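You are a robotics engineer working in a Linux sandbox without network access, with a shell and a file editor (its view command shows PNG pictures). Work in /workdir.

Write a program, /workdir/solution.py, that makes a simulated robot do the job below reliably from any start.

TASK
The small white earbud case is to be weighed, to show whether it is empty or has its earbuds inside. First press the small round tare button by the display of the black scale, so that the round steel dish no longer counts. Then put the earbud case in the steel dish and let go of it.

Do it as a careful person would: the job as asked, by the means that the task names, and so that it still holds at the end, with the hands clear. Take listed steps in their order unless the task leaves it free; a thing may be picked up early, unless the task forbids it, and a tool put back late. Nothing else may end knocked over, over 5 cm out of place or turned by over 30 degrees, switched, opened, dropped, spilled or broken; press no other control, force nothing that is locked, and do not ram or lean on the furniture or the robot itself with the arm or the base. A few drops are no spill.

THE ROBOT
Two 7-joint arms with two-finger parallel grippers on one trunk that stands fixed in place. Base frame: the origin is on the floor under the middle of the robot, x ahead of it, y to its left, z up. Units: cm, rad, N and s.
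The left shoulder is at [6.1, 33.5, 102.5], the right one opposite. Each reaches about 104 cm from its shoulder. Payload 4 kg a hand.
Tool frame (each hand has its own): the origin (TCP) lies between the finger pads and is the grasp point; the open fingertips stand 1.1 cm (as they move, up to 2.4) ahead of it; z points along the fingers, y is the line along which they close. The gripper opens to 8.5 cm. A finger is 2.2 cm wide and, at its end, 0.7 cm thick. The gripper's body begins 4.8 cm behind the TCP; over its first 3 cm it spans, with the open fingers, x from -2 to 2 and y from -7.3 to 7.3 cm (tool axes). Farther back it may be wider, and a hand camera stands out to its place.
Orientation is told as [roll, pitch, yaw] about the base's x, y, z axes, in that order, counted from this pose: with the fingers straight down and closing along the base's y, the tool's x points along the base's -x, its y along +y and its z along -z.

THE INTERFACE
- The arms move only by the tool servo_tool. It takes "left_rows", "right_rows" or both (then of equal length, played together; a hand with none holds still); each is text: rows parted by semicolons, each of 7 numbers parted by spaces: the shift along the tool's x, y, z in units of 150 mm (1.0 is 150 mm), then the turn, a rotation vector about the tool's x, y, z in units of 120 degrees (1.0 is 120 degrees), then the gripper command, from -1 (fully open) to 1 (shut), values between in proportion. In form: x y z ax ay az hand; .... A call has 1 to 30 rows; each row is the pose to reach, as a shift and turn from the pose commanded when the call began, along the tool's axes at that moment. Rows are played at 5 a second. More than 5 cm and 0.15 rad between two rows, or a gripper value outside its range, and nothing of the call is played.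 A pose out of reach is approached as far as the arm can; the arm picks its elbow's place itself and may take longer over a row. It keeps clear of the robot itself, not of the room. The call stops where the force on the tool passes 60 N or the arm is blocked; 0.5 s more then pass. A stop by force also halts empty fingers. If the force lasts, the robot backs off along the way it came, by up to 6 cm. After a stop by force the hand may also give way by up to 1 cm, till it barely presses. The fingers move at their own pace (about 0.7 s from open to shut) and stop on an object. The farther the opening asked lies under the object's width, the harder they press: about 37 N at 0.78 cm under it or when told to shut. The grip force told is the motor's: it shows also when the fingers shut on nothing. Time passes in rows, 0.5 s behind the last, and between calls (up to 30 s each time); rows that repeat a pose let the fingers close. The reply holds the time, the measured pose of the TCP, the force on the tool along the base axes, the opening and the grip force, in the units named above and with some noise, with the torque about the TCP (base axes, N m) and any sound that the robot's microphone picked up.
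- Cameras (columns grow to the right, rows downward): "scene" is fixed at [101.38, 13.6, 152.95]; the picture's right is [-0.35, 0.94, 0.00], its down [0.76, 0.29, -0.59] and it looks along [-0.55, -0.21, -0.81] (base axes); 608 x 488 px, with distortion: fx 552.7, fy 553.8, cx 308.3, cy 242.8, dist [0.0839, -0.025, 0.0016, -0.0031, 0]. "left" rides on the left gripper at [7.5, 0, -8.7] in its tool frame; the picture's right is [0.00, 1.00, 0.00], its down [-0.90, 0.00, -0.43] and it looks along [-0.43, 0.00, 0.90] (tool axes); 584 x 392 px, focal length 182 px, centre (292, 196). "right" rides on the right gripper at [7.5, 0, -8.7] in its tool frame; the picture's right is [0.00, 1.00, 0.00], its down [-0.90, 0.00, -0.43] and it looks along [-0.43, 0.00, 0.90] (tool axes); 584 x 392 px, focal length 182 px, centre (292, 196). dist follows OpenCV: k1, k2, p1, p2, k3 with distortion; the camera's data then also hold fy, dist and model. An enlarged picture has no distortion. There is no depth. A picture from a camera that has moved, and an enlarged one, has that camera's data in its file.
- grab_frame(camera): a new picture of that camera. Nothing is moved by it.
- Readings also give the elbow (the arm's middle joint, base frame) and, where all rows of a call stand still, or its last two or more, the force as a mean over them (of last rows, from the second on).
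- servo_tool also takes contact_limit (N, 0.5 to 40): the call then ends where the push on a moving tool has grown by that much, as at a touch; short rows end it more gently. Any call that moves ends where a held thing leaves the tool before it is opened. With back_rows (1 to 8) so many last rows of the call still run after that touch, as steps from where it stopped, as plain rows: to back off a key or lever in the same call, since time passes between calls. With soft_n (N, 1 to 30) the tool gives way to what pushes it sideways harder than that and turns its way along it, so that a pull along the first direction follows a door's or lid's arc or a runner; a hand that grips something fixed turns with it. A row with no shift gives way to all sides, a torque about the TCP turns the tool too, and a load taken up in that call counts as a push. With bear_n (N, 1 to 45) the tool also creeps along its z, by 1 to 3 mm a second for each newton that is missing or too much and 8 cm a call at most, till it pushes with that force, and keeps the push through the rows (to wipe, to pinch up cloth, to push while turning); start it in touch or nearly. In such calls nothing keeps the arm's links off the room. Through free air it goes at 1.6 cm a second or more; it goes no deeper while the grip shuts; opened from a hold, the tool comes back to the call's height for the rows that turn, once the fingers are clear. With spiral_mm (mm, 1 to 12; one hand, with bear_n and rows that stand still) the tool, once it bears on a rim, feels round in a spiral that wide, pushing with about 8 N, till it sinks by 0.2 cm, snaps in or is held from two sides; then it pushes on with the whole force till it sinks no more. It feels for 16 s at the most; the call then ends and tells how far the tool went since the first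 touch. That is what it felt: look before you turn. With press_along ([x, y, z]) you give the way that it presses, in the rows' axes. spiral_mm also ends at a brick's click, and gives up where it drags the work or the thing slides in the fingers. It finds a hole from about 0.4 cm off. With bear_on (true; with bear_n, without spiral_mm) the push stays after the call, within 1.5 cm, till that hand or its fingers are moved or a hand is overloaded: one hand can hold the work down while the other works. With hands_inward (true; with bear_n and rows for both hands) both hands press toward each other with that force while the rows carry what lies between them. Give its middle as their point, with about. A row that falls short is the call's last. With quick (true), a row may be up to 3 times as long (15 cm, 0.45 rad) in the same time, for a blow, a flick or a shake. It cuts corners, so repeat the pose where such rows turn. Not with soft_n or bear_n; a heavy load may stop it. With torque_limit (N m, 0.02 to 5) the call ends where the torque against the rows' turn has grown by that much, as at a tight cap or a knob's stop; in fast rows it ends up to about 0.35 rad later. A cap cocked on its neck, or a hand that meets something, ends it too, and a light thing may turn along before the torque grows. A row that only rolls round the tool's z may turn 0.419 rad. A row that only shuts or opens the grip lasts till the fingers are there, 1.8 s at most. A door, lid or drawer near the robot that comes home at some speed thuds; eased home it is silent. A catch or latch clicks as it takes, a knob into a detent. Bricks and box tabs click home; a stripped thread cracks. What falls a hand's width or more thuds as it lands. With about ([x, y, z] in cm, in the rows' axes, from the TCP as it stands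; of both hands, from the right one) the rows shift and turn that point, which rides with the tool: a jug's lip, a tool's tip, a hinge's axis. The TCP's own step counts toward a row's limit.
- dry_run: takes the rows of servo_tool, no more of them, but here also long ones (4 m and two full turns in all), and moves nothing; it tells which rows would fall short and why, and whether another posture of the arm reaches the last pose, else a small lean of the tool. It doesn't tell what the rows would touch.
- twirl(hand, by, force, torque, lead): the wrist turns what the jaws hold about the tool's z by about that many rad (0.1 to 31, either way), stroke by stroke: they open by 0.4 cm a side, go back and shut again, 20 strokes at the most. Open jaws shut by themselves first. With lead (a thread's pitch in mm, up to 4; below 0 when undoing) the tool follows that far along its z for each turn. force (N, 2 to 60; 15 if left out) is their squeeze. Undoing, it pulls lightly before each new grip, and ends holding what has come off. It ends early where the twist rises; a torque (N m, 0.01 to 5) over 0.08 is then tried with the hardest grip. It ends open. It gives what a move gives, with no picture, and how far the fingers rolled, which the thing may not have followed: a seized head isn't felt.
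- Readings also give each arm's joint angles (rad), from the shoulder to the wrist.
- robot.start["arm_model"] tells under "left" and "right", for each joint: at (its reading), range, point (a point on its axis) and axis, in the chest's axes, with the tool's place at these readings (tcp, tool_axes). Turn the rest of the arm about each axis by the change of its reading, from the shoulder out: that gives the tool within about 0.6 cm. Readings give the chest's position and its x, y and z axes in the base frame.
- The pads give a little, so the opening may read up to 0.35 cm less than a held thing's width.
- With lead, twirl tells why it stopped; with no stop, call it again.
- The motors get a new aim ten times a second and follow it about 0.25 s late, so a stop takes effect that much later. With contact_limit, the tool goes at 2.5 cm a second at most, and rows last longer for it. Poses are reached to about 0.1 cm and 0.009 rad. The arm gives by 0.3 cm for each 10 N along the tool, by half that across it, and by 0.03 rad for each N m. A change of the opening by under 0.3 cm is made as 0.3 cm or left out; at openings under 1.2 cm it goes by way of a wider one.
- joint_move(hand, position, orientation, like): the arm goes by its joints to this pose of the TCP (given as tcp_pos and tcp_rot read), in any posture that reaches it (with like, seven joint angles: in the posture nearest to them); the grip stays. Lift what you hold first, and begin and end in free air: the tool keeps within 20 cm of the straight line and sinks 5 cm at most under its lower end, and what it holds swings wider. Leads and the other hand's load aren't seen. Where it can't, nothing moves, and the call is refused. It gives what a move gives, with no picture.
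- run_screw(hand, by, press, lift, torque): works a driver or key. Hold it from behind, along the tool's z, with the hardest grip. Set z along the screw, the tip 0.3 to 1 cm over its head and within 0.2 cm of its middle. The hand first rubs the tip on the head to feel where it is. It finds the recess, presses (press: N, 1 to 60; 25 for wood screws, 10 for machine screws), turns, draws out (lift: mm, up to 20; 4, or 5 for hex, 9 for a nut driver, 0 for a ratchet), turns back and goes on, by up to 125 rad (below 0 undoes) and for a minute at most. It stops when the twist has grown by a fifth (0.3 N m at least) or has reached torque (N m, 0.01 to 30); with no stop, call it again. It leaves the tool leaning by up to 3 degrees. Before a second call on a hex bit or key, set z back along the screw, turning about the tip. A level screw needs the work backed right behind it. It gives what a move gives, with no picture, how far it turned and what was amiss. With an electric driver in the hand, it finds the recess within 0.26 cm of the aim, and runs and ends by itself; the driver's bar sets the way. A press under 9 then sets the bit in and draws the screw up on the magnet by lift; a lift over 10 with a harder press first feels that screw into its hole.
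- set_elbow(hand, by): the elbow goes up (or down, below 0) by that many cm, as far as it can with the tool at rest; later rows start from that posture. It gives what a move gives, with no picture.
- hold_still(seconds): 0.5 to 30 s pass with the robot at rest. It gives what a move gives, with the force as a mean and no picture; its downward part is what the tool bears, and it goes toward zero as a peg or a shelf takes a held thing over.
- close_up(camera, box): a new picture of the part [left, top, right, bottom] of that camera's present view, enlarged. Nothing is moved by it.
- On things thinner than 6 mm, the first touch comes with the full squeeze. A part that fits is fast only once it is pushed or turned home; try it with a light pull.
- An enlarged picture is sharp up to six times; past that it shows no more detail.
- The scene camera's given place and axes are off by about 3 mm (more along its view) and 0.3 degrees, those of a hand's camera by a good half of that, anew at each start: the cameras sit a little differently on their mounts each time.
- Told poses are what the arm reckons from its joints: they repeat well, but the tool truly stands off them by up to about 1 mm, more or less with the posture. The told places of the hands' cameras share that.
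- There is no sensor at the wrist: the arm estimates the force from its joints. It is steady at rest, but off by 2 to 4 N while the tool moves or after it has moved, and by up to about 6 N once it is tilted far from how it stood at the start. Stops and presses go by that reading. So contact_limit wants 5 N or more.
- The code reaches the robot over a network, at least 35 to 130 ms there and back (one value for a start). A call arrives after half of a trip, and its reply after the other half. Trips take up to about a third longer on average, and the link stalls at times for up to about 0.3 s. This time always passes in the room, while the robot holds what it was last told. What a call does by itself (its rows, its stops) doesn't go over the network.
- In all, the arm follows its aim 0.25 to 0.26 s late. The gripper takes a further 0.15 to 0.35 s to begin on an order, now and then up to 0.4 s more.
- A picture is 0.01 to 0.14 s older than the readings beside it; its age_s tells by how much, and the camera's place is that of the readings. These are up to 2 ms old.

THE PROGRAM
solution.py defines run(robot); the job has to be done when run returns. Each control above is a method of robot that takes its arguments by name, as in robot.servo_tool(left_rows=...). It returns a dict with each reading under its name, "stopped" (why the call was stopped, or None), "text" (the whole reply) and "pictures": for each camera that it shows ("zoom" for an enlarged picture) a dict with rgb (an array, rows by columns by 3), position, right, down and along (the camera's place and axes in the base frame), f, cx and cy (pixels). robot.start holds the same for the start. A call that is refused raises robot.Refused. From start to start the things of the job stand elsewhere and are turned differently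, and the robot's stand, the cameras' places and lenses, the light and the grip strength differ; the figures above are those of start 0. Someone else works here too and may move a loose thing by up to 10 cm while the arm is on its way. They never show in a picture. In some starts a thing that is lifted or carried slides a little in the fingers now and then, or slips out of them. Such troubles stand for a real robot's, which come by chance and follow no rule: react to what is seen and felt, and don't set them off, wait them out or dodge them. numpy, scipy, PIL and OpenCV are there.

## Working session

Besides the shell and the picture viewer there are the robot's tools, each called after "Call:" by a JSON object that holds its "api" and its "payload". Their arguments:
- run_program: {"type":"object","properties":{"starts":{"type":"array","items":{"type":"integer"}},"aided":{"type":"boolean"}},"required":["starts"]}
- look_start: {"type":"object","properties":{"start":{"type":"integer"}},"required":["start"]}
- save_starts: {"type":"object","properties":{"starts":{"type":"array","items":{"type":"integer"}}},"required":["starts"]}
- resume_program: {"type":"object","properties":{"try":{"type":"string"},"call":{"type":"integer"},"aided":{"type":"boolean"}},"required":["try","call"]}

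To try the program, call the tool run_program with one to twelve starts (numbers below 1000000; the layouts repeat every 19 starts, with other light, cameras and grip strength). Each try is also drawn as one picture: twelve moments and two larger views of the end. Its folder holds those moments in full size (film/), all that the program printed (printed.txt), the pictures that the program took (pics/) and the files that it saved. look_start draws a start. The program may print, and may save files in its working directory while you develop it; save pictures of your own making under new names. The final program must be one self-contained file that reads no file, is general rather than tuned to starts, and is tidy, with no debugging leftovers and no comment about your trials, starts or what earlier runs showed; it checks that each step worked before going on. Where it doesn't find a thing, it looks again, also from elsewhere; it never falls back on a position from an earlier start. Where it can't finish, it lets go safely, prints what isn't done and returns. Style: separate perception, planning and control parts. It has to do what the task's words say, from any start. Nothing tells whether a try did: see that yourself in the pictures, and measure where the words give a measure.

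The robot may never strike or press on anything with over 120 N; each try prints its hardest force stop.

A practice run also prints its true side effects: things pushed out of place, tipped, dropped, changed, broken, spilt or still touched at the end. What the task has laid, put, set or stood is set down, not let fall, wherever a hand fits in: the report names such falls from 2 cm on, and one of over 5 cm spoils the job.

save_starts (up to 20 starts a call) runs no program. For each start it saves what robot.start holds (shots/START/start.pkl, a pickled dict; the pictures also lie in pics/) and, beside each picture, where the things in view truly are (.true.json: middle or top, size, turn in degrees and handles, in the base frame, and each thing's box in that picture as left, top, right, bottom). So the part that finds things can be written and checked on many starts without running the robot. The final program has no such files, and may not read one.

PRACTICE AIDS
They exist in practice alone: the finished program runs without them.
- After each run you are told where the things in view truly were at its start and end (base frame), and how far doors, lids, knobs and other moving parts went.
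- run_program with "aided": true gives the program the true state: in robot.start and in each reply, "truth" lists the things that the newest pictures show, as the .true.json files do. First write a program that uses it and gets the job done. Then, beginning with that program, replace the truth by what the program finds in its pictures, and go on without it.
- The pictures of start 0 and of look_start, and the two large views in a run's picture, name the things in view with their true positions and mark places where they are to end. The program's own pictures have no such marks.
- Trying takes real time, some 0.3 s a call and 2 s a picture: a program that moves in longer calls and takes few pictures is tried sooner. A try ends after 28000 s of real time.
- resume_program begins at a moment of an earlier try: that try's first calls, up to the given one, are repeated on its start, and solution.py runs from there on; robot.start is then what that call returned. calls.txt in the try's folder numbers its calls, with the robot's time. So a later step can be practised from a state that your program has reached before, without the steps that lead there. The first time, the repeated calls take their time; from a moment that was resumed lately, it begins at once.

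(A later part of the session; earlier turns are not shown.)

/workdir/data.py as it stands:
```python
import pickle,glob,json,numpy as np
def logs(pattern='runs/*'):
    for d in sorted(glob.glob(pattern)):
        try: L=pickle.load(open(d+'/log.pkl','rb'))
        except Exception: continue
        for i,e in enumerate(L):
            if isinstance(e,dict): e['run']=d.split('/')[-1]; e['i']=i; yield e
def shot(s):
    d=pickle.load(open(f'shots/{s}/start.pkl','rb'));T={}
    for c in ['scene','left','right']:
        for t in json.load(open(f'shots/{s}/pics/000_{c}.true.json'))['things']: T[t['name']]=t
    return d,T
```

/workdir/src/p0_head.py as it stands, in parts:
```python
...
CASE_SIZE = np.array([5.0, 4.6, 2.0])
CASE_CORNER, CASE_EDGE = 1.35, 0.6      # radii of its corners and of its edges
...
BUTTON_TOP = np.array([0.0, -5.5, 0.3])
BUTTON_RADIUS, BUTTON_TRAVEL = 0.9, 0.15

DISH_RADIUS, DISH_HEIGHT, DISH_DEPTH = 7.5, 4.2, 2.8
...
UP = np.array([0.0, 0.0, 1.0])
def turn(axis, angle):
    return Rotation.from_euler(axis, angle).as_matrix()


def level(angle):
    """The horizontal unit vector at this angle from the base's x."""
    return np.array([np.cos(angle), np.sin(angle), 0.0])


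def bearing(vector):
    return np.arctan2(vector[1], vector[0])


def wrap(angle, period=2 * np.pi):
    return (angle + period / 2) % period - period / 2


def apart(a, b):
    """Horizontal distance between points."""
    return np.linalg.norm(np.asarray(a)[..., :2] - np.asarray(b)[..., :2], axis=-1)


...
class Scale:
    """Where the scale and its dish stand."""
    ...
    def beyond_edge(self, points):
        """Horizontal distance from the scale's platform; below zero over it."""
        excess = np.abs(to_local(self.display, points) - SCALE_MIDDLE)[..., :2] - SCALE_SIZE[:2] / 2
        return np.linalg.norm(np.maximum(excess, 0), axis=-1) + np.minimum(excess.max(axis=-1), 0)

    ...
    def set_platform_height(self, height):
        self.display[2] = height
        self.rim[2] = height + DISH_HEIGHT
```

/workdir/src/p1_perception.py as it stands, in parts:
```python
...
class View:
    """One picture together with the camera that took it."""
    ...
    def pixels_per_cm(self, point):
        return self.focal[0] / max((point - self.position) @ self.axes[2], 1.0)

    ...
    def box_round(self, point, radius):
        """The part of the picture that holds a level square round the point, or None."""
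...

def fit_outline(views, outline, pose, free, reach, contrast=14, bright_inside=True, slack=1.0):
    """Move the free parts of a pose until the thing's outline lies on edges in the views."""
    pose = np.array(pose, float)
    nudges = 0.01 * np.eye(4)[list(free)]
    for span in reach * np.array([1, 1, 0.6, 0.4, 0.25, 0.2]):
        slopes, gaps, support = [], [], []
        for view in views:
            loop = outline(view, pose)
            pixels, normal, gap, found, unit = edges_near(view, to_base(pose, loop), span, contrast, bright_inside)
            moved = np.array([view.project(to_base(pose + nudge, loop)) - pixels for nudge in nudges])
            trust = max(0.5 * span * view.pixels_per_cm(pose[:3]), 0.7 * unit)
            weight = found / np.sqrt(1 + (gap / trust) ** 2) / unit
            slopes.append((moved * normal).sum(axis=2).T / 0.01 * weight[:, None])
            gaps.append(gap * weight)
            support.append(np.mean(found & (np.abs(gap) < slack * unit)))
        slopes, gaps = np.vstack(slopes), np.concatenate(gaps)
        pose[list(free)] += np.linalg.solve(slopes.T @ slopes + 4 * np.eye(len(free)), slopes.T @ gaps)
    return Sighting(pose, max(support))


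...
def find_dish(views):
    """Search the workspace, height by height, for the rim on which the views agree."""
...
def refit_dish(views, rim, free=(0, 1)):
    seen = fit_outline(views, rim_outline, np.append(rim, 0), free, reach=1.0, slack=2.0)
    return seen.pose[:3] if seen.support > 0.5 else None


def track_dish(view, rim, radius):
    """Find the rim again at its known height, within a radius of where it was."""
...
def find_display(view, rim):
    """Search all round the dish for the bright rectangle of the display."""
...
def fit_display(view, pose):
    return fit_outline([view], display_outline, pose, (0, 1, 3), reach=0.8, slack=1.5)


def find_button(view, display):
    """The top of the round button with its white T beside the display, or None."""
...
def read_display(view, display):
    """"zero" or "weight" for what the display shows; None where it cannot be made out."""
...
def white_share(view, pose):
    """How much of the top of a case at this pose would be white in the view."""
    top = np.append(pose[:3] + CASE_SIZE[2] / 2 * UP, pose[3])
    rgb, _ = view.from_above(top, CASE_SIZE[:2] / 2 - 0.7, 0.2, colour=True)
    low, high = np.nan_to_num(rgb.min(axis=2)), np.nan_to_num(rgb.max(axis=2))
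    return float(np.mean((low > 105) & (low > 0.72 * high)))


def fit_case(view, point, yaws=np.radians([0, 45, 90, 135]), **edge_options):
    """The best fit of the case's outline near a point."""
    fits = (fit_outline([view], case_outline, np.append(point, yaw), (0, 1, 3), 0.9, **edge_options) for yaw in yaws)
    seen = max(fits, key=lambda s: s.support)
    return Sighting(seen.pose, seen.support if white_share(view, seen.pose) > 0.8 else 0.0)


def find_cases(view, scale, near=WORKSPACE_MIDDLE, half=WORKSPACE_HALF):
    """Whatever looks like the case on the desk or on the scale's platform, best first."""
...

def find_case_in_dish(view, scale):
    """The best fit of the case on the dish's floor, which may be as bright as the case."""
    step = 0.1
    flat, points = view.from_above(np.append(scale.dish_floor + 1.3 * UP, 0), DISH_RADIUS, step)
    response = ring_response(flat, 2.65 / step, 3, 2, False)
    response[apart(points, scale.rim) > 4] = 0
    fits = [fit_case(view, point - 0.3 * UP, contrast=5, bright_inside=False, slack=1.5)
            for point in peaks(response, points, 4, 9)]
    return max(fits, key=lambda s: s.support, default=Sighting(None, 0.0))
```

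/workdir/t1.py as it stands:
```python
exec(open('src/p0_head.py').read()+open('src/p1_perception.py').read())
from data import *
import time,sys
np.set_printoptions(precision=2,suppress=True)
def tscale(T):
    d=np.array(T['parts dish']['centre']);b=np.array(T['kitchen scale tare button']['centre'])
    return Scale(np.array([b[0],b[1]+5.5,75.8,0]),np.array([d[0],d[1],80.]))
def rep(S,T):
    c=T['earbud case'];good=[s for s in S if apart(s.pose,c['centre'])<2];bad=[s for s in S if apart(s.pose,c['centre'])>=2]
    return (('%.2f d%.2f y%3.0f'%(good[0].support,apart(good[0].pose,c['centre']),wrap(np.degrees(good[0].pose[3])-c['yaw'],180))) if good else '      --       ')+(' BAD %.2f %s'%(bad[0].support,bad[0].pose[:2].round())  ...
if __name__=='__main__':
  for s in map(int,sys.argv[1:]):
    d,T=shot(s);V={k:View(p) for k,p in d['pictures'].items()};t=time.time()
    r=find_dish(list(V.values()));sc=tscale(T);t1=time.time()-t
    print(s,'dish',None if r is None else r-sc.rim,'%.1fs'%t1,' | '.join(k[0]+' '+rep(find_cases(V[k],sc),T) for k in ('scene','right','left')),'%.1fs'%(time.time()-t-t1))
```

View /workdir/view/a.png

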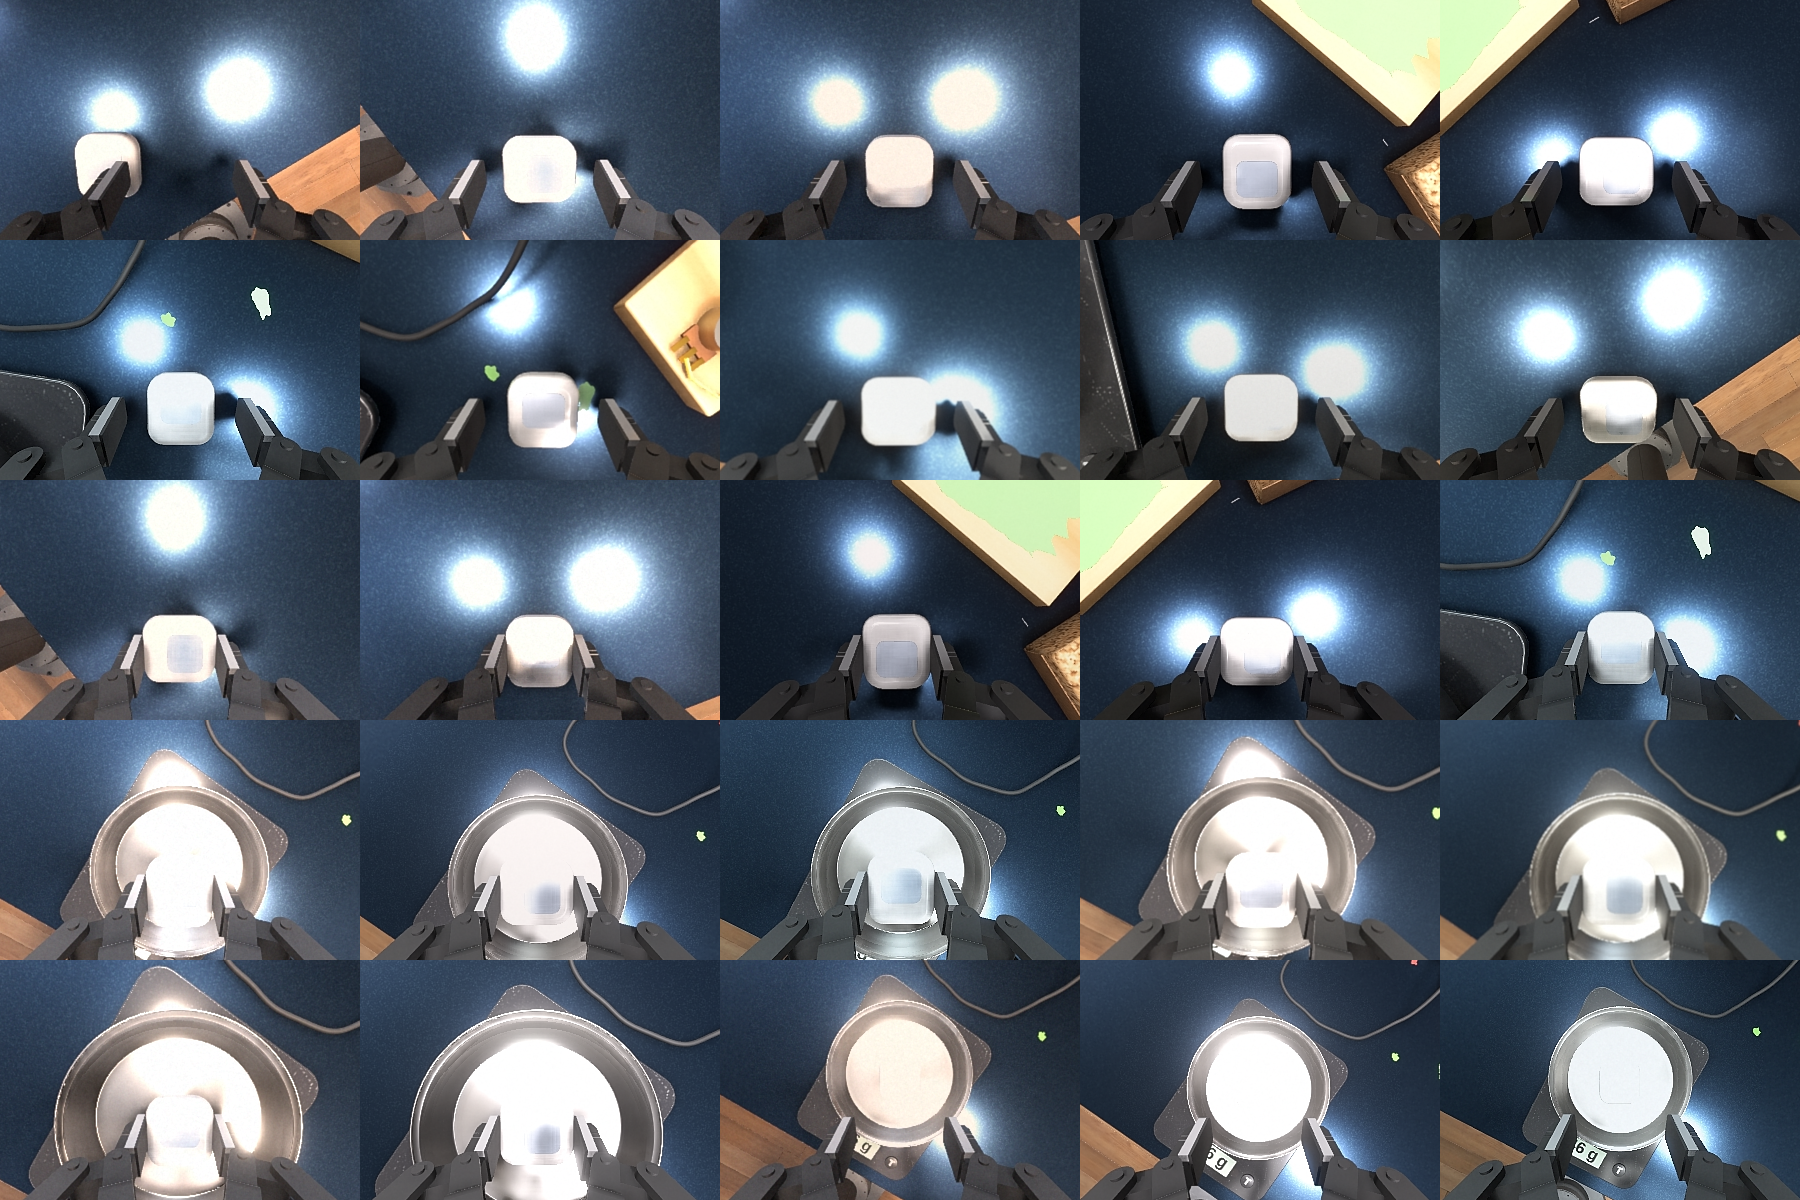

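```bash
cd /workdir; python3 - <<'E'
s=open('src/p1_perception.py').read()
s=s.replace("contrast=14, bright_inside=True, slack=1.0):","contrast=14, bright_inside=True, tolerance=0.16):")
s=s.replace("""            trust = max(0.5 * span * view.pixels_per_cm(pose[:3]), 0.7 * unit)
""","""            scale = view.pixels_per_cm(pose[:3])
            trust = max(0.5 * span * scale, 0.7 * unit)
""")
s=s.replace("np.abs(gap) < slack * unit)","np.abs(gap) < max(tolerance * scale, 0.9))")
s=s.replace("[1, 1, 0.6, 0.4, 0.25, 0.2]","[1, 1, 0.6, 0.45, 0.35, 0.3]")
s=s.replace("reach=1.0, slack=2.0)","reach=1.0, tolerance=0.3)").replace("reach=0.8, slack=1.5)","reach=0.8)").replace(", bright_inside=False, slack=1.5)",", bright_inside=False)")
s=s.replace("return seen.pose[:3] if seen.support > 0.5 else None","return seen.pose[:3] if seen.support > 0.45 else None")
s=s.replace('''def find_case_in_dish(''','''def rank_cases(views, scale):
    """Places where the case may lie, led by those that several views show well."""
    groups = []
    for view in views:
        for seen in find_cases(view, scale):
            merit = max(seen.support - 0.5, 0) * min(view.pixels_per_cm(seen.pose[:3]) / 5, 1)
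            group = next((g for g in groups if apart(g[0][1], seen.pose) < 2), None)
            if group is None:
                groups.append([(merit, seen.pose)])
            else:
                group.append((merit, seen.pose))
    groups.sort(key=lambda g: -sum(merit for merit, _ in g))
    return [max(g, key=lambda entry: entry[0])[1] for g in groups]


def find_case_in_dish(''')
open('src/p1_perception.py','w').write(s)
s=open('src/p0_head.py').read()
s=s.replace("BUTTON_RADIUS, BUTTON_TRAVEL = 0.9, 0.15","BUTTON_RADIUS, BUTTON_TRAVEL = 0.9, 0.2")
open('src/p0_head.py','w').write(s)
E
cat > src/p2_planning.py <<'E'
# ======================================================================
# Planning: poses of things in, poses of hands out
# ======================================================================

FINGERS_DOWN = np.diag([-1.0, 1.0, -1.0])
CAMERA_ON_HAND = np.array([7.5, 0.0, -8.7])
FULL_OPENING, APPROACH_OPENING = 8.5, 7.6

FINGERTIP_GAP = 0.28        # left under the fingertips when they grip
RIM_GAP = 1.9               # left under the case when it crosses the rim
HOVER_HEIGHT = 10.0
SPARE_REACH = 1.5
STEEPEST_TILT_IN_DISH = np.radians(37.5)
TILTS = np.radians(np.arange(0, 56, 2.5))


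def hand_axes(heading, tilt, rolled):
    """Fingers that lean forward by tilt along the heading and close across it.

    The hand's camera is on the robot's side, or on the far side when rolled.
    """
    return turn("z", heading) @ turn("y", -tilt) @ FINGERS_DOWN @ turn("z", np.pi * rolled)


def fingertip_lead(opening):
    """How far the fingertips, which swing on links, stand ahead of the TCP."""
    link = 5.7
    return 2.35 - link + np.sqrt(link ** 2 - (opening / 2 - 0.5) ** 2)


def hand_points(opening):
    """Points on the outside of the hand, in tool axes, as it closes on the case."""
    tip, pad = fingertip_lead(CASE_SIZE[1]), opening / 2
    boxes = [((-1.1, 1.1), (-pad - 0.8, -2.3, 2.3, pad + 0.8), (tip, tip - 1.2)),
             ((-1.2, 1.2), (-pad - 1.4, pad + 1.4), (tip - 1.2, -1.5)),
             ((-1.6, 1.6), (-pad - 3.2, pad + 3.2), (-2.2, -3.5)),
             ((-2.0, 2.0), (-7.3, -3.6, 0.0, 3.6, 7.3), (-4.8, -7.8)),
             ((-5.8, 9.3), (-2.0, 2.0), (-7.8, -11.5)),
             ((-4.5, 4.5), (-4.5, 0.0, 4.5), (-10.0, -14.0, -18.0))]
    return np.array([point for box in boxes for point in product(*box)])


@dataclass
class Limb:
    """What planning needs to know of an arm."""

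    side: str
    shoulder: np.ndarray
    length: float           # shoulder to wrist, stretched
    hand_length: float      # wrist to TCP

    @classmethod
    def from_start(cls, start, side):
        model = start["arm_model"][side]
        shoulder, elbow, wrist = np.array(model["point"])[[1, 3, 5]]
        return cls(side, shoulder @ np.array(start["chest axes"]) + start["chest position"],
                   np.linalg.norm(elbow - shoulder) + np.linalg.norm(wrist - elbow),
                   np.linalg.norm(model["tcp"] - wrist))

    @property
    def outward(self):
        return 1 if self.side == "left" else -1

    def bearing_to(self, point):
        return bearing(point[:3] - self.shoulder)

    def reaches(self, position, axes):
        wrist = position - self.hand_length * axes[:, 2]
        return np.linalg.norm(wrist - self.shoulder) < self.length - SPARE_REACH

    def unrolled_axes(self, point, tilt):
        """Axes for a hand near the point, turned outward enough to spare the last joint."""
        heading = self.outward * max(0.0, self.outward * self.bearing_to(point) + np.radians(22))
        return hand_axes(heading, tilt, rolled=False)


def plan_rest(limb, desk_height):
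    position = np.array([45.0, limb.shoulder[1], desk_height + 30])
    return position, limb.unrolled_axes(position, 0.0)


def plan_scale_views(limb, rim):
    """Hand poses that show the scale; slanted ones first, as lamps mirror in it from above."""
    for azimuth, slant, distance in [(0, 43, 36), (-25, 46, 34), (25, 46, 34), (0, 30, 32),
                                     (-65, 40, 36), (65, 40, 36), (0, 12, 34)]:
        slant = np.radians(slant)
        camera = rim - DISH_HEIGHT * UP + distance * (np.cos(slant) * UP - np.sin(slant) * level(np.radians(azimuth)))
        axes = limb.unrolled_axes(camera, max(slant - np.radians(25), 0))
        position = camera - axes @ CAMERA_ON_HAND
        if limb.reaches(position, axes):
            yield position, axes


def plan_desk_views(limb, desk_height):
    """High hand poses whose pictures together cover this arm's side of the desk."""
    for x, y, tilt in [(50, 20, 20), (66, 24, 30), (64, 4, 30), (60, 44, 25)]:
        position = np.array([x, limb.outward * y, desk_height + 25])
        axes = hand_axes(0.0, np.radians(tilt), rolled=True)
        if limb.reaches(position, axes):
            yield position, axes


def plan_press(limb, button):
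    """The hand pose, as upright as reach allows, at which shut fingertips meet the button."""
    for tilt in TILTS[TILTS < np.radians(30)]:
        axes = limb.unrolled_axes(button, tilt)
        position = button - fingertip_lead(0.0) * axes[:, 2] + 0.5 * np.sin(tilt) * UP
        if limb.reaches(position + HOVER_HEIGHT * UP, axes):
            return position, axes
    return None


@dataclass
class Grasp:
    limb: Limb
    heading: float
    tilt: float
    release_tilt: float
    opening: float

    @property
    def axes(self):
        return hand_axes(self.heading, self.tilt, rolled=True)

    @property
    def lead(self):
        """How far the held case's middle lies ahead of the TCP."""
        lowest = fingertip_lead(CASE_SIZE[1]) * np.cos(self.tilt) + np.sin(self.tilt)
        return (FINGERTIP_GAP + lowest - CASE_SIZE[2] / 2) / np.cos(self.tilt)

    def position(self, case):
        return case[:3] - self.lead * self.axes[:, 2]

    def release(self, scale):
        """The hand pose at which the held case meets the middle of the dish's floor."""
        axes = hand_axes(self.limb.bearing_to(scale.rim), self.release_tilt, rolled=True)
        slant = abs(self.release_tilt - self.tilt)
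        rise = CASE_SIZE[2] / 2 + (CASE_SIZE[0] / 2 - CASE_EDGE) * np.sin(slant)
        return scale.dish_floor + rise * UP - self.lead * axes[:, 2], axes

    def over_dish(self, scale):
        position, axes = self.release(scale)
        return position + (DISH_DEPTH + RIM_GAP) * UP, axes


def clearances(points, scale):
    """The least distances of points from the dish and from the scale's platform."""
    def distance(sideways, above):
        outside = np.hypot(np.maximum(sideways, 0), np.maximum(above, 0))
        return np.min(outside + np.minimum(np.maximum(sideways, above), 0))
    return (distance(apart(points, scale.rim) - DISH_RADIUS, points[:, 2] - scale.rim[2]),
            distance(scale.beyond_edge(points), points[:, 2] - scale.display[2]))


def plan_grasps(limb, case, scale):
    """(cost, grasp) for all ways in which this arm can take the case to the dish.

    Best are upright hands, square to the case and well clear of the scale, that
    can keep their tilt so that the case arrives level.
    """
    release_tilts = [tilt for tilt in TILTS[TILTS <= STEEPEST_TILT_IN_DISH + 1e-6]
                     if limb.reaches(*Grasp(limb, 0.0, tilt, tilt, 0.0).over_dish(scale))]
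    if not release_tilts:
        return
    lift = scale.rim[2] + RIM_GAP - scale.desk_height
    outlines = {opening: hand_points(opening) for opening in (APPROACH_OPENING, 6.4)}
    for quarter, skew in product(range(4), np.radians([0, -10, 10, -20, 20, -35, 35])):
        heading = wrap(case[3] + quarter * np.pi / 2 + skew)
        swing = abs(wrap(heading - limb.bearing_to(case)))
        if swing > np.radians(110):
            continue
        for tilt, opening in product(TILTS, outlines):
            grasp = Grasp(limb, heading, tilt, min(release_tilts, key=lambda t: abs(t - tilt)), opening)
            position, axes = grasp.position(case), grasp.axes
            if not (limb.reaches(position, axes) and limb.reaches(position + lift * UP, axes)):
                continue
            points = position + outlines[opening] @ axes.T
            to_dish, to_platform = clearances(points, scale)
            if to_dish > 0.3 and to_platform > 0.15 and points[:, 2].min() > scale.desk_height + 0.1:
                yield (np.degrees(tilt + 4 * abs(tilt - grasp.release_tilt) + 3 * abs(skew) + 0.25 * swing)
                       + 20 * (APPROACH_OPENING - opening) - 25 * min(to_dish, 1.5) - 25 * min(to_platform, 1.0)), grasp


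def plan_case_views(grasp, case):
    """Hand positions above the grasp, far enough apart to move lamp glare off the case."""
    ahead, beside = level(grasp.heading), level(grasp.heading + np.pi / 2)
    for forward, sideways, up in [(-4, 0, 0), (-11, 0, 1), (-7, 7, 2), (-7, -7, 2)]:
        position = grasp.position(case) + forward * ahead + sideways * beside + (HOVER_HEIGHT + up) * UP
        if grasp.limb.reaches(position, grasp.axes):
            yield position


E
cat > src/p3_control.py <<'E'
# ======================================================================
# Control: the robot's arms and cameras
# ======================================================================

SHIFT_UNIT, TURN_UNIT, MOST_ROWS = 15.0, np.radians(120), 30


class Unfinished(Exception):
    """The job cannot go on; the message says why."""


class Cameras:
    def __init__(self, robot):
        self.robot = robot

    def grab(self, name):
        return View(self.robot.grab_frame(camera=name)["pictures"][name])

    def enlarge(self, name, view, point, radius):
        """A closer picture of the surroundings of a point in the camera's present view, or None."""
        box = view.box_round(point[:3], radius)
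        return box and View(self.robot.close_up(camera=name, box=box)["pictures"]["zoom"])


class Arm:
    def __init__(self, robot, side, readings):
        self.robot, self.side, self.readings = robot, side, readings
        self.limb = Limb.from_start(robot.start, side)
        self.opening = FULL_OPENING
        model = robot.start["arm_model"][side]
        self.roll_sense = np.sign(np.dot(model["axis"][6], np.array(model["tool_axes"])[:, 2]))
        self.roll_middle = model["at"][6] - np.sign(model["at"][6]) * np.pi / 2

    def reading(self, name):
        return self.readings[f"{self.side}_{name}"]

    @property
    def position(self):
        return np.array(self.reading("tcp_pos"), float)

    @property
    def axes(self):
        return Rotation.from_euler("xyz", self.reading("tcp_rot")).as_matrix() @ FINGERS_DOWN

    @property
    def rolled(self):
        """Whether the hand's camera is on its far side."""
        return self.axes[:, 0] @ level(self.limb.bearing_to(self.position)) > 0

    def holds_something(self):
        return self.opening == 0 and self.reading("width") > 1.2

    def rows(self, poses):
        here, axes, grip = self.position, self.axes, 1 - 2 * self.opening / FULL_OPENING
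        rows = ([*(position - here) @ axes / SHIFT_UNIT,
                 *Rotation.from_matrix(axes.T @ aim).as_rotvec() / TURN_UNIT, grip] for position, aim in poses)
        return {f"{self.side}_rows": "; ".join(" ".join(f"{v:.5f}" for v in row) for row in rows)}

    def play(self, poses, **options):
        reply = self.robot.servo_tool(**self.rows(poses), **options)
        self.readings.update(reply)
        return reply

    def wait(self, seconds):
        self.readings.update(self.robot.hold_still(seconds=seconds))

    def can_pass(self, poses):
        return f"{self.side} hand would fall short" not in self.robot.dry_run(**self.rows(poses))

    def grip(self, opening):
        self.opening = opening
        self.play([(self.position, self.axes)])

    def line_to(self, position, axes):
        """The pose at each share of the straight way to a pose, the way's length and its turn.

        A long roll goes the way round that keeps the last joint in its range.
        """
        here, now = self.position, self.axes
        _, _, z, w = Rotation.from_matrix(now.T @ axes).as_quat(canonical=True)
        roll = 2 * np.arctan2(z, w)
        if abs(roll) > np.pi / 2:
            joint = self.reading("joint angles")[6]
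            roll = min(roll, roll - np.sign(roll) * 2 * np.pi,
                       key=lambda r: abs(joint + self.roll_sense * r - self.roll_middle))
        swing = Rotation.from_matrix(now.T @ axes @ turn("z", -roll)).as_rotvec()

        def pose_at(share):
            return (here + share * (position - here),
                    now @ Rotation.from_rotvec(share * swing).as_matrix() @ turn("z", share * roll))
        return pose_at, np.linalg.norm(position - here), np.hypot(np.linalg.norm(swing), roll)

    def move(self, position, axes=None, pace=4.0):
        """Go straight to a pose, easing in and out; tells whether the hand arrived."""
        axes = self.axes if axes is None else axes
        for _ in range(5):
            pose_at, length, angle = self.line_to(position, axes)
            needed = int(np.ceil(1.5 * max(length / pace, angle / 0.135, 1)))
            legs = int(np.ceil(needed / (MOST_ROWS - 1)))
            times = np.linspace(0, 1, int(np.ceil(needed / legs)) + 1)[1:]
            shares = np.append(times ** 2 * (3 - 2 * times), 1) / legs
            if self.play([pose_at(share) for share in shares])["stopped"]:
                return False
            _, length, angle = self.line_to(position, axes)
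            if length < 0.5 and angle < 0.04:
                return True
        return False

    def feel(self, position, force, pace):
        """Go straight toward a position until something pushes back with this force."""
        pose_at, length, _ = self.line_to(position, self.axes)
        count = int(np.clip(np.ceil(length / pace), 1, MOST_ROWS - 2))
        shares = np.append(np.arange(1, count + 1) / count, [1, 1])
        return self.play([pose_at(share) for share in shares], contact_limit=force)

    def rise_to(self, height):
        """Come straight up off the work, then on up toward the shoulder, where reach is left."""
        for goal, back in ((min(height, self.position[2] + 5), 0.0), (height, 0.5)):
            rise = goal - self.position[2]
            if rise > 0.5:
                self.move(self.position + rise * (UP - back * level(self.limb.bearing_to(self.position))))


E
cat > src/p4_job.py <<'E'
# ======================================================================
# The job
# ======================================================================

PRESS_FORCES = (9, 12, 16, 20)
CARRY_ATTEMPTS = 12


class Job:
    def __init__(self, robot):
        readings = dict(robot.start)
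        self.start_views = {name: View(picture) for name, picture in robot.start["pictures"].items()}
        self.arms = {side: Arm(robot, side, readings) for side in ("left", "right")}
        self.cameras = Cameras(robot)
        self.scale = None
        self.height_felt = False
        self.tared = False
        self.carrier = None
        self.picked_from = None     # the hand pose at which the case was last gripped
        self.last_seen = None       # where the case was last known to be
        self.blocked = []           # (place, heading) of grasps that could not be made

    # ---- keeping out of the way

    @property
    def desk_height(self):
        if self.scale is None:
            return min(arm.position[2] for arm in self.arms.values()) - 28
        return self.scale.desk_height

    def other(self, arm):
        return next(a for a in self.arms.values() if a is not arm)

    def rest(self, arm):
        position, axes = plan_rest(arm.limb, self.desk_height)
        if np.linalg.norm(arm.position - position) > 3:
            arm.rise_to(self.desk_height + 14)
            arm.move(position, hand_axes(0.0, 0.0, rolled=True) if arm.rolled else axes)

    def wind_up(self):
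        """Put back whatever is still held, and take both hands away."""
        for arm in self.arms.values():
            if arm.holds_something():
                position, axes = self.picked_from
                arm.rise_to(position[2] + 7)
                arm.move(np.append(position[:2], arm.position[2]), axes)
                arm.feel(position - 0.5 * UP, force=6, pace=0.4)
                arm.grip(APPROACH_OPENING)
            self.rest(arm)

    def tour_desk(self):
        """Yield the cameras to look with: as they stand, with the hands away, then from over the desk."""
        yield ["scene", *self.arms]
        for arm in self.arms.values():
            self.rest(arm)
        yield ["scene", *self.arms]
        for arm in self.arms.values():
            arm.opening = FULL_OPENING
            for position, axes in plan_desk_views(arm.limb, self.desk_height):
                if arm.move(position, axes):
                    yield [arm.side, "scene"]
            self.rest(arm)

    # ---- the scale

    def locate_dish(self):
        rim = None if self.scale else find_dish(list(self.start_views.values()))
        tour = self.tour_desk()
        while rim is None:
            names = next(tour, None)
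            if names is None:
                raise Unfinished("the steel dish was not found")
            rim = find_dish([self.cameras.grab(name) for name in names])
        if self.height_felt:
            rim[2] = self.scale.rim[2]
        self.scale = Scale(np.append(rim - DISH_HEIGHT * UP, 0.0), rim)

    def inspect_scale(self, arm):
        """Look at the scale from one place after another; yields each view that shows its display."""
        self.rest(self.other(arm))
        arm.opening = FULL_OPENING
        for position, axes in plan_scale_views(arm.limb, self.scale.rim):
            if not arm.move(position, axes):
                continue
            wide = self.cameras.grab(arm.side)
            rim = track_dish(wide, self.scale.rim, radius=12)
            close = None if rim is None else self.cameras.enlarge(arm.side, wide, rim - DISH_HEIGHT * UP, 15)
            if close is None:
                continue
            if self.height_felt:
                rim = refit_dish([close], rim)
            else:
                rim = refit_dish([close, self.cameras.grab("scene")], rim, free=(0, 1, 2))
            display = None if rim is None else find_display(close, rim)
            if display is not None:
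                self.scale = Scale(display, rim)
                yield close

    def locate_button(self, arm):
        for view in self.inspect_scale(arm):
            button = find_button(view, self.scale.display)
            if button is not None:
                return button
        return None

    def read_scale(self, arm):
        for view in self.inspect_scale(arm):
            shown = read_display(view, self.scale.display)
            if shown:
                return shown
        return None

    def press(self, arm, button, force):
        """Press the button once with shut fingers; tells whether it clicked."""
        pose = plan_press(arm.limb, button)
        if pose is None:
            raise Unfinished("the tare button is out of reach")
        position, axes = pose
        arm.opening = 0
        if not arm.move(position + (DISH_HEIGHT + 2) * UP, axes):
            return False
        arm.feel(position + 1.2 * UP, force=10, pace=0.5)
        if arm.position[2] > position[2] + 2.2:
            arm.rise_to(position[2] + HOVER_HEIGHT)
            return False
        arm.move(position + 1.2 * UP, axes)
        clicked = "click" in arm.feel(position - 1.2 * UP, force, pace=0.15)["text"]
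        felt = arm.position[2] - position[2] + BUTTON_TRAVEL
        if clicked and abs(felt) < 1.2:
            self.scale.set_platform_height(self.scale.display[2] + felt)
            self.height_felt = True
        arm.rise_to(position[2] + 6)
        return clicked

    def tare(self):
        self.locate_dish()
        arm = min(self.arms.values(), key=lambda a: apart(a.limb.shoulder, self.scale.rim))
        for force in PRESS_FORCES:
            button = self.locate_button(arm)
            if button is None:
                self.locate_dish()
                arm = self.other(arm)
                continue
            clicked = self.press(arm, button, force)
            shown = self.read_scale(arm)
            if shown == "zero" or (shown is None and clicked):
                print("Tared: the display shows zero." if shown else "Tared by the click; the display is unreadable.")
                self.tared = True
                self.rest(arm)
                return
            print("The scale is not tared yet.")
        raise Unfinished("the tare button was not found or had no effect")

    # ---- finding the case

    def locate_case(self, names):
        """The case's pose off the dish, proven in an enlarged picture from these cameras, or None."""
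        views = {name: self.cameras.grab(name) for name in names}
        for guess in rank_cases(views.values(), self.scale)[:3]:
            expected = self.last_seen is not None and apart(guess, self.last_seen) < 12
            for name in sorted(views, key=lambda n: -views[n].pixels_per_cm(guess[:3])):
                close = self.cameras.enlarge(name, views[name], guess, 7)
                seen = close and max(find_cases(close, self.scale, guess, 5), key=lambda s: s.support, default=None)
                if seen and seen.support > (0.7 if expected else 0.82):
                    return seen.pose
        return None

    def search_for_case(self):
        """The case's pose, or None if it turns out to lie in the dish."""
        for stage, names in enumerate(self.tour_desk()):
            case = self.locate_case(names)
            if case is not None:
                self.last_seen = case
                return case
            if stage == 0 and self.picked_from and self.case_is_weighed(set_down=False):
                return None
        raise Unfinished("the earbud case was not found")

    def case_is_weighed(self, set_down):
        """Whether the case lies in the dish and counts on the display."""
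        self.rest(self.carrier)
        reader = self.other(self.carrier)
        shown = self.read_scale(reader)
        if shown == "zero" or (shown == "weight" and set_down):
            return shown == "weight"
        for name in ("scene", reader.side):
            close = self.cameras.enlarge(name, self.cameras.grab(name), self.scale.dish_floor, DISH_RADIUS + 2)
            if close and find_case_in_dish(close, self.scale).support > 0.6:
                return True
        return False

    # ---- moving the case

    def choose_grasp(self, case):
        def is_free(grasp):
            return not any(apart(place, case) < 1.5 and abs(wrap(heading - grasp.heading)) < 0.15
                           for place, heading in self.blocked)
        options = [(cost, grasp) for arm in self.arms.values()
                   for cost, grasp in plan_grasps(arm.limb, case, self.scale) if is_free(grasp)]
        if not options:
            raise Unfinished("no hand can grip the earbud case where it lies")
        return min(options, key=lambda option: option[0])[1]

    def hover_over(self, case):
        """Bring a hand above the case, following it if it has moved; gives (grasp, case) or None."""
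        for _ in range(4):
            grasp = self.choose_grasp(case)
            arm = self.carrier = self.arms[grasp.limb.side]
            self.rest(self.other(arm))
            arm.opening = grasp.opening
            for position in plan_case_views(grasp, case):
                seen = arm.move(position, grasp.axes) and find_cases(self.cameras.grab(arm.side), self.scale, case, 15)
                if seen and seen[0].support > (0.6 if apart(seen[0].pose, case) < 1.5 else 0.85):
                    break
            else:
                return None
            before, case = case, seen[0].pose
            self.last_seen = case
            if apart(before, case) > 1.5 or abs(wrap(before[3] - case[3], np.pi / 2)) > 0.12:
                continue
            position = grasp.position(case)
            if arm.can_pass([(position, grasp.axes), (position + 7 * UP, grasp.axes),
                             grasp.over_dish(self.scale), grasp.release(self.scale)]):
                return grasp, case
            self.blocked.append((case, grasp.heading))
        return None

    def still_there(self, case):
        """The case's pose in a new picture from the carrying hand, or None if it has moved."""
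        view = self.cameras.grab(self.carrier.side)
        seen = fit_case(view, case[:3], yaws=[case[3]])
        if seen.support > 0.5:
            stayed = apart(seen.pose, case) < 0.7 and abs(seen.pose[3] - case[3]) < 0.2
            return seen.pose if stayed else None
        return case if white_share(view, case) > 0.97 else None     # glare may hide its outline

    def pick(self, grasp, case):
        """Go down round the case, checking on the way that it stays put, and grip it."""
        arm = self.carrier
        case = self.still_there(case) if arm.move(grasp.position(case) + 3 * UP, grasp.axes) else None
        if case is None:
            return False
        position = grasp.position(case)
        arm.move(position + 2.2 * UP, grasp.axes)
        for force in (7, 9):
            if arm.position[2] > position[2] + 0.15:
                arm.feel(position, force, pace=0.4)
        if self.still_there(case) is None:
            return False
        if arm.position[2] > position[2] + 0.7:
            self.blocked.append((case, grasp.heading))
            return False
        arm.grip(0)
        if not CASE_SIZE[1] - 0.6 < arm.reading("width") < np.linalg.norm(CASE_SIZE[:2]):
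            arm.grip(grasp.opening)
            return False
        self.picked_from = arm.position, arm.axes
        return True

    def carry(self, position, axes):
        """Move with the case; tells whether it is still in the hand."""
        arm = self.carrier
        for _ in range(2):
            if arm.move(position, axes, pace=2.5) and arm.holds_something():
                return True
            self.last_seen = arm.position
            arm.wait(1.0)
            if not arm.holds_something():
                print("The case slipped out of the fingers.")
                return False
        raise Unfinished("the way to the dish is blocked")

    def carry_to_dish(self, grasp):
        """Lift the case just higher than the rim and centre it over the dish as seen now."""
        arm = self.carrier
        height = max(grasp.over_dish(self.scale)[0][2], arm.position[2])
        if not self.carry(np.append(arm.position[:2], height), grasp.axes):
            return False
        for _ in range(3):
            if not self.carry(*grasp.over_dish(self.scale)):
                return False
            for name in (arm.side, "scene"):
                rim = track_dish(self.cameras.grab(name), self.scale.rim, radius=12)
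                if rim is not None:
                    break
            if rim is None or apart(rim, self.scale.rim) < 1.5:
                break
            self.scale.rim = rim
        return True

    def set_down(self, grasp):
        """Lower the case until the dish's floor bears it, and let go."""
        arm = self.carrier
        position, _ = grasp.release(self.scale)
        for force in (5, 6, 7):
            before = arm.position[2]
            arm.feel(position - 1.0 * UP, force, pace=0.3)
            if not arm.holds_something() or arm.position[2] < position[2] + 0.3 or before - arm.position[2] < 0.15:
                break
        arm.wait(0.5)
        if not arm.holds_something():
            print("The case slipped out of the fingers.")
            return False
        if not -0.8 < arm.position[2] - position[2] < 2.0:
            raise Unfinished("the dish's floor was not felt where it was seen")
        arm.grip(min(arm.reading("width") + 1.8, FULL_OPENING))
        return True

    def weigh(self):
        for _ in range(CARRY_ATTEMPTS):
            case = self.search_for_case()
            if case is None:
                return
            plan = self.hover_over(case)
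            if plan and self.pick(*plan) and self.carry_to_dish(plan[0]) and self.set_down(plan[0]):
                if self.case_is_weighed(set_down=True):
                    return
            else:
                self.carrier.rise_to(self.desk_height + 14)
                self.carrier.grip(FULL_OPENING)
            print("Looking for the case again.")
        raise Unfinished("the earbud case could not be brought into the dish")


def run(robot):
    job = Job(robot)
    try:
        job.tare()
        job.weigh()
        print("Done: the earbud case lies in the dish of the tared scale.")
    except (Unfinished, robot.Refused) as reason:
        left = "putting the case in the dish" if job.tared else "taring the scale and putting the case in the dish"
        print(f"Not done: {left} ({reason}).")
    job.wind_up()
E
cat > src/dev.py <<'E'


_run = run
def run(robot):
    import functools, time
    out = open("trace.txt", "w"); depth = [0]
    np.set_printoptions(precision=2, suppress=True, linewidth=200)
    def short(v):
        if isinstance(v, Grasp): return "Grasp(%s h%.0f t%.0f r%.0f o%.1f)" % (v.limb.side, *np.degrees([v.heading, v.tilt, v.release_tilt]), v.opening)
        if isinstance(v, Sighting): return "S(%s %.2f)" % (v.pose, v.support)
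        if isinstance(v, (list, tuple)): return "[" + ", ".join(short(x) for x in v[:3]) + "]"
        if isinstance(v, Arm): return v.side
        if isinstance(v, (Job, View, Scale, dict)) or type(v).__name__ == "dict_values": return ""
        if isinstance(v, np.ndarray) and v.ndim > 1: return ""
        return str(v)
    def trace(f):
        @functools.wraps(f)
        def g(*a, **k):
            depth[0] += 1
            try: r = f(*a, **k)
            finally: depth[0] -= 1
            print("  " * depth[0] + f.__name__, " ".join(filter(None, map(short, a))), "->", short(r), file=out, flush=True); return r
        return g
    for n in "find_dish track_dish refit_dish find_display find_button read_display find_cases rank_cases find_case_in_dish".split(): globals()[n] = trace(globals()[n])
    for n in "press locate_case case_is_weighed choose_grasp hover_over still_there pick carry_to_dish set_down".split(): setattr(Job, n, trace(getattr(Job, n)))
    Arm.can_pass = trace(Arm.can_pass)
    play = Arm.play
    def p(self, poses, **k):
        r = play(self, poses, **k)
        extra = [l[:110] for l in r["text"].split("\n") if not l.startswith(("left_", "right_", "chest", "clock")) and "allow a turn" not in l]
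        print("  " * depth[0] + "play t%.1f" % r["clock"], self.side, len(poses), k or "", self.position, "w", self.reading("width"), "F", self.reading("force"), "q4567", self.reading("joint angles")[3:], extra or "", file=out, flush=True); return r
    Arm.play = p
    _run(robot)
E
cat > build.sh <<'E'
cat src/p0_head.py src/p1_perception.py src/p2_planning.py src/p3_control.py src/p4_job.py > solution.py
for f in "$@"; do cat src/$f.py >> solution.py; done
python3 -m py_compile solution.py
E
sh build.sh dev; python3 t2.py 'runs/004*' | grep -E "atgrasp|overdish|end_zoom|scale_zoom" | sed 's/scale_zoom.*indish/empty/' | awk '{printf "%s |", $0} NR%4==0{print ""}' | tr -s ' '; cat > t3.py <<'E'
exec(open('solution.py').read())
from data import *;import time
for s in range(19):
    d,T=shot(s);b=np.array(T['kitchen scale tare button']['centre']);dd=T['parts dish']['centre']
    sc=Scale(np.array([b[0],b[1]+5.5,75.8,0]),np.array([dd[0],dd[1],80.]));c=T['earbud case'];case=np.array([*c['centre'],np.radians(c['yaw'])])
    t=time.time();L=[Limb.from_start(d,k) for k in('left','right')]
    o=[x for l in L for x in plan_grasps(l,case,sc)];cost,g=min(o,key=lambda x:x[0])
    print(s,g.limb.side,np.degrees([g.heading,g.tilt,g.release_tilt]).round(),g.opening,round(cost),len(list(plan_scale_views(L[0],sc.rim))),len(list(plan_case_views(g,case))),plan_press(L[0],b+[0,0,.2])[0].round(1),'%.1fs'%(time.time()-t))
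E
python3 t3.py
```

```text
 empty', (0.61), 32.7) | atgrasp -- BAD 0.45 [ 65. -21.] | atgrasp 0.95 d0.09 y 1 | atgrasp 1.00 d0.10 y 0 |
 overdish (([-0.07, 0.04, 0. ]),) | end_zoom (None, 'indish', (0.92), 0.7) | empty', (0.67), 46.0) | atgrasp 1.00 d0.20 y 1 |
 atgrasp 1.00 d0.28 y -0 | overdish (([-0.12, 0.16, 0. ]),) | end_zoom (None, 'indish', (0.75), 0.6) | empty', (0.64), 17.2) |
 atgrasp 1.00 d0.27 y 0 | overdish (([ 0.19, -0.05, 0. ]),) | end_zoom (None, 'indish', (0.77), 0.4) | empty', (0.59), 26.1) |
 atgrasp 0.91 d0.11 y -1 | overdish (([ 0.25, -0.04, 0. ]),) | end_zoom (None, 'indish', (0.94), 0.4) | empty', (0.73), 29.4) |
 atgrasp 0.94 d0.07 y 0 | overdish (([-0.06, 0.03, 0. ]),) | end_zoom (None, 'indish', (0.81), 0.2) | empty', (0.62), 21.9) |
 atgrasp 1.00 d0.18 y 0 | overdish (([0.2 , 0.04, 0. ]),) | end_zoom (None, 'indish', (0.81), 0.8) | empty', (0.72), 42.3) |
 atgrasp 1.00 d0.20 y -0 | overdish (([0.13, 0.04, 0. ]),) | end_zoom (None, 'indish', (0.94), 0.3) | empty', (0.73), 28.2) |
 atgrasp 0.95 d0.20 y 0 | overdish (([ 0.27, -0.12, 0. ]),) | end_zoom (None, 'indish', (0.66), 0.6) |0 right [-8. 18. 18.] 7.6 -40 5 4 [65.4 -0.5 78.4] 0.1s
1 left [-34.  18.  18.] 7.6 -42 5 4 [60.4  4.5 78.4] 0.1s
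2 left [-11.   7.   7.] 7.6 -49 5 4 [65.4  4.5 78.4] 0.2s
3 right [-20.  10.  10.] 7.6 -48 5 4 [60.4 -0.5 78.4] 0.2s
4 left [-39.  15.  15.] 7.6 -44 6 4 [55.4  4.5 78.4] 0.2s
5 right [ 2. 10. 10.] 7.6 -51 5 4 [60.4 -0.5 78.4] 0.2s
6 right [11.  7.  7.] 7.6 -55 6 4 [55.4  4.5 78.4] 0.2s
7 right [ 4. 32. 32.] 7.6 -28 5 4 [65.4 -0.5 78.4] 0.1s
8 left [-66.   5.   5.] 7.6 -52 5 4 [60.4 -0.5 78.4] 0.2s
9 right [47. 18. 18.] 7.6 -35 5 4 [65.4 -0.5 78.4] 0.1s
10 right [-5. 20. 20.] 7.6 -40 5 4 [60.4  9.5 78.4] 0.2s
11 right [-29.  10.  10.] 7.6 -45 5 4 [60.4 -0.5 78.4] 0.1s
12 right [49. 28. 28.] 7.6 -24 5 4 [65.4  9.5 78.4] 0.1s
13 right [-9. 18. 18.] 7.6 -43 5 4 [65.4 -0.5 78.4] 0.1s
14 right [7. 2. 2.] 7.6 -57 5 4 [55.4 -0.5 78.4] 0.2s
15 right [ 9. 20. 20.] 7.6 -31 5 4 [65.4 -0.5 78.4] 0.1s
16 right [10. 22. 22.] 7.6 -39 5 4 [65.4  4.5 78.4] 0.2s
17 right [34. 12. 12.] 7.6 -46 5 4 [55.4 -0.5 78.4] 0.1s
18 left [-76.  12.  12.] 7.6 -40 5 3 [65.4  9.5 78.4] 0.2s
```

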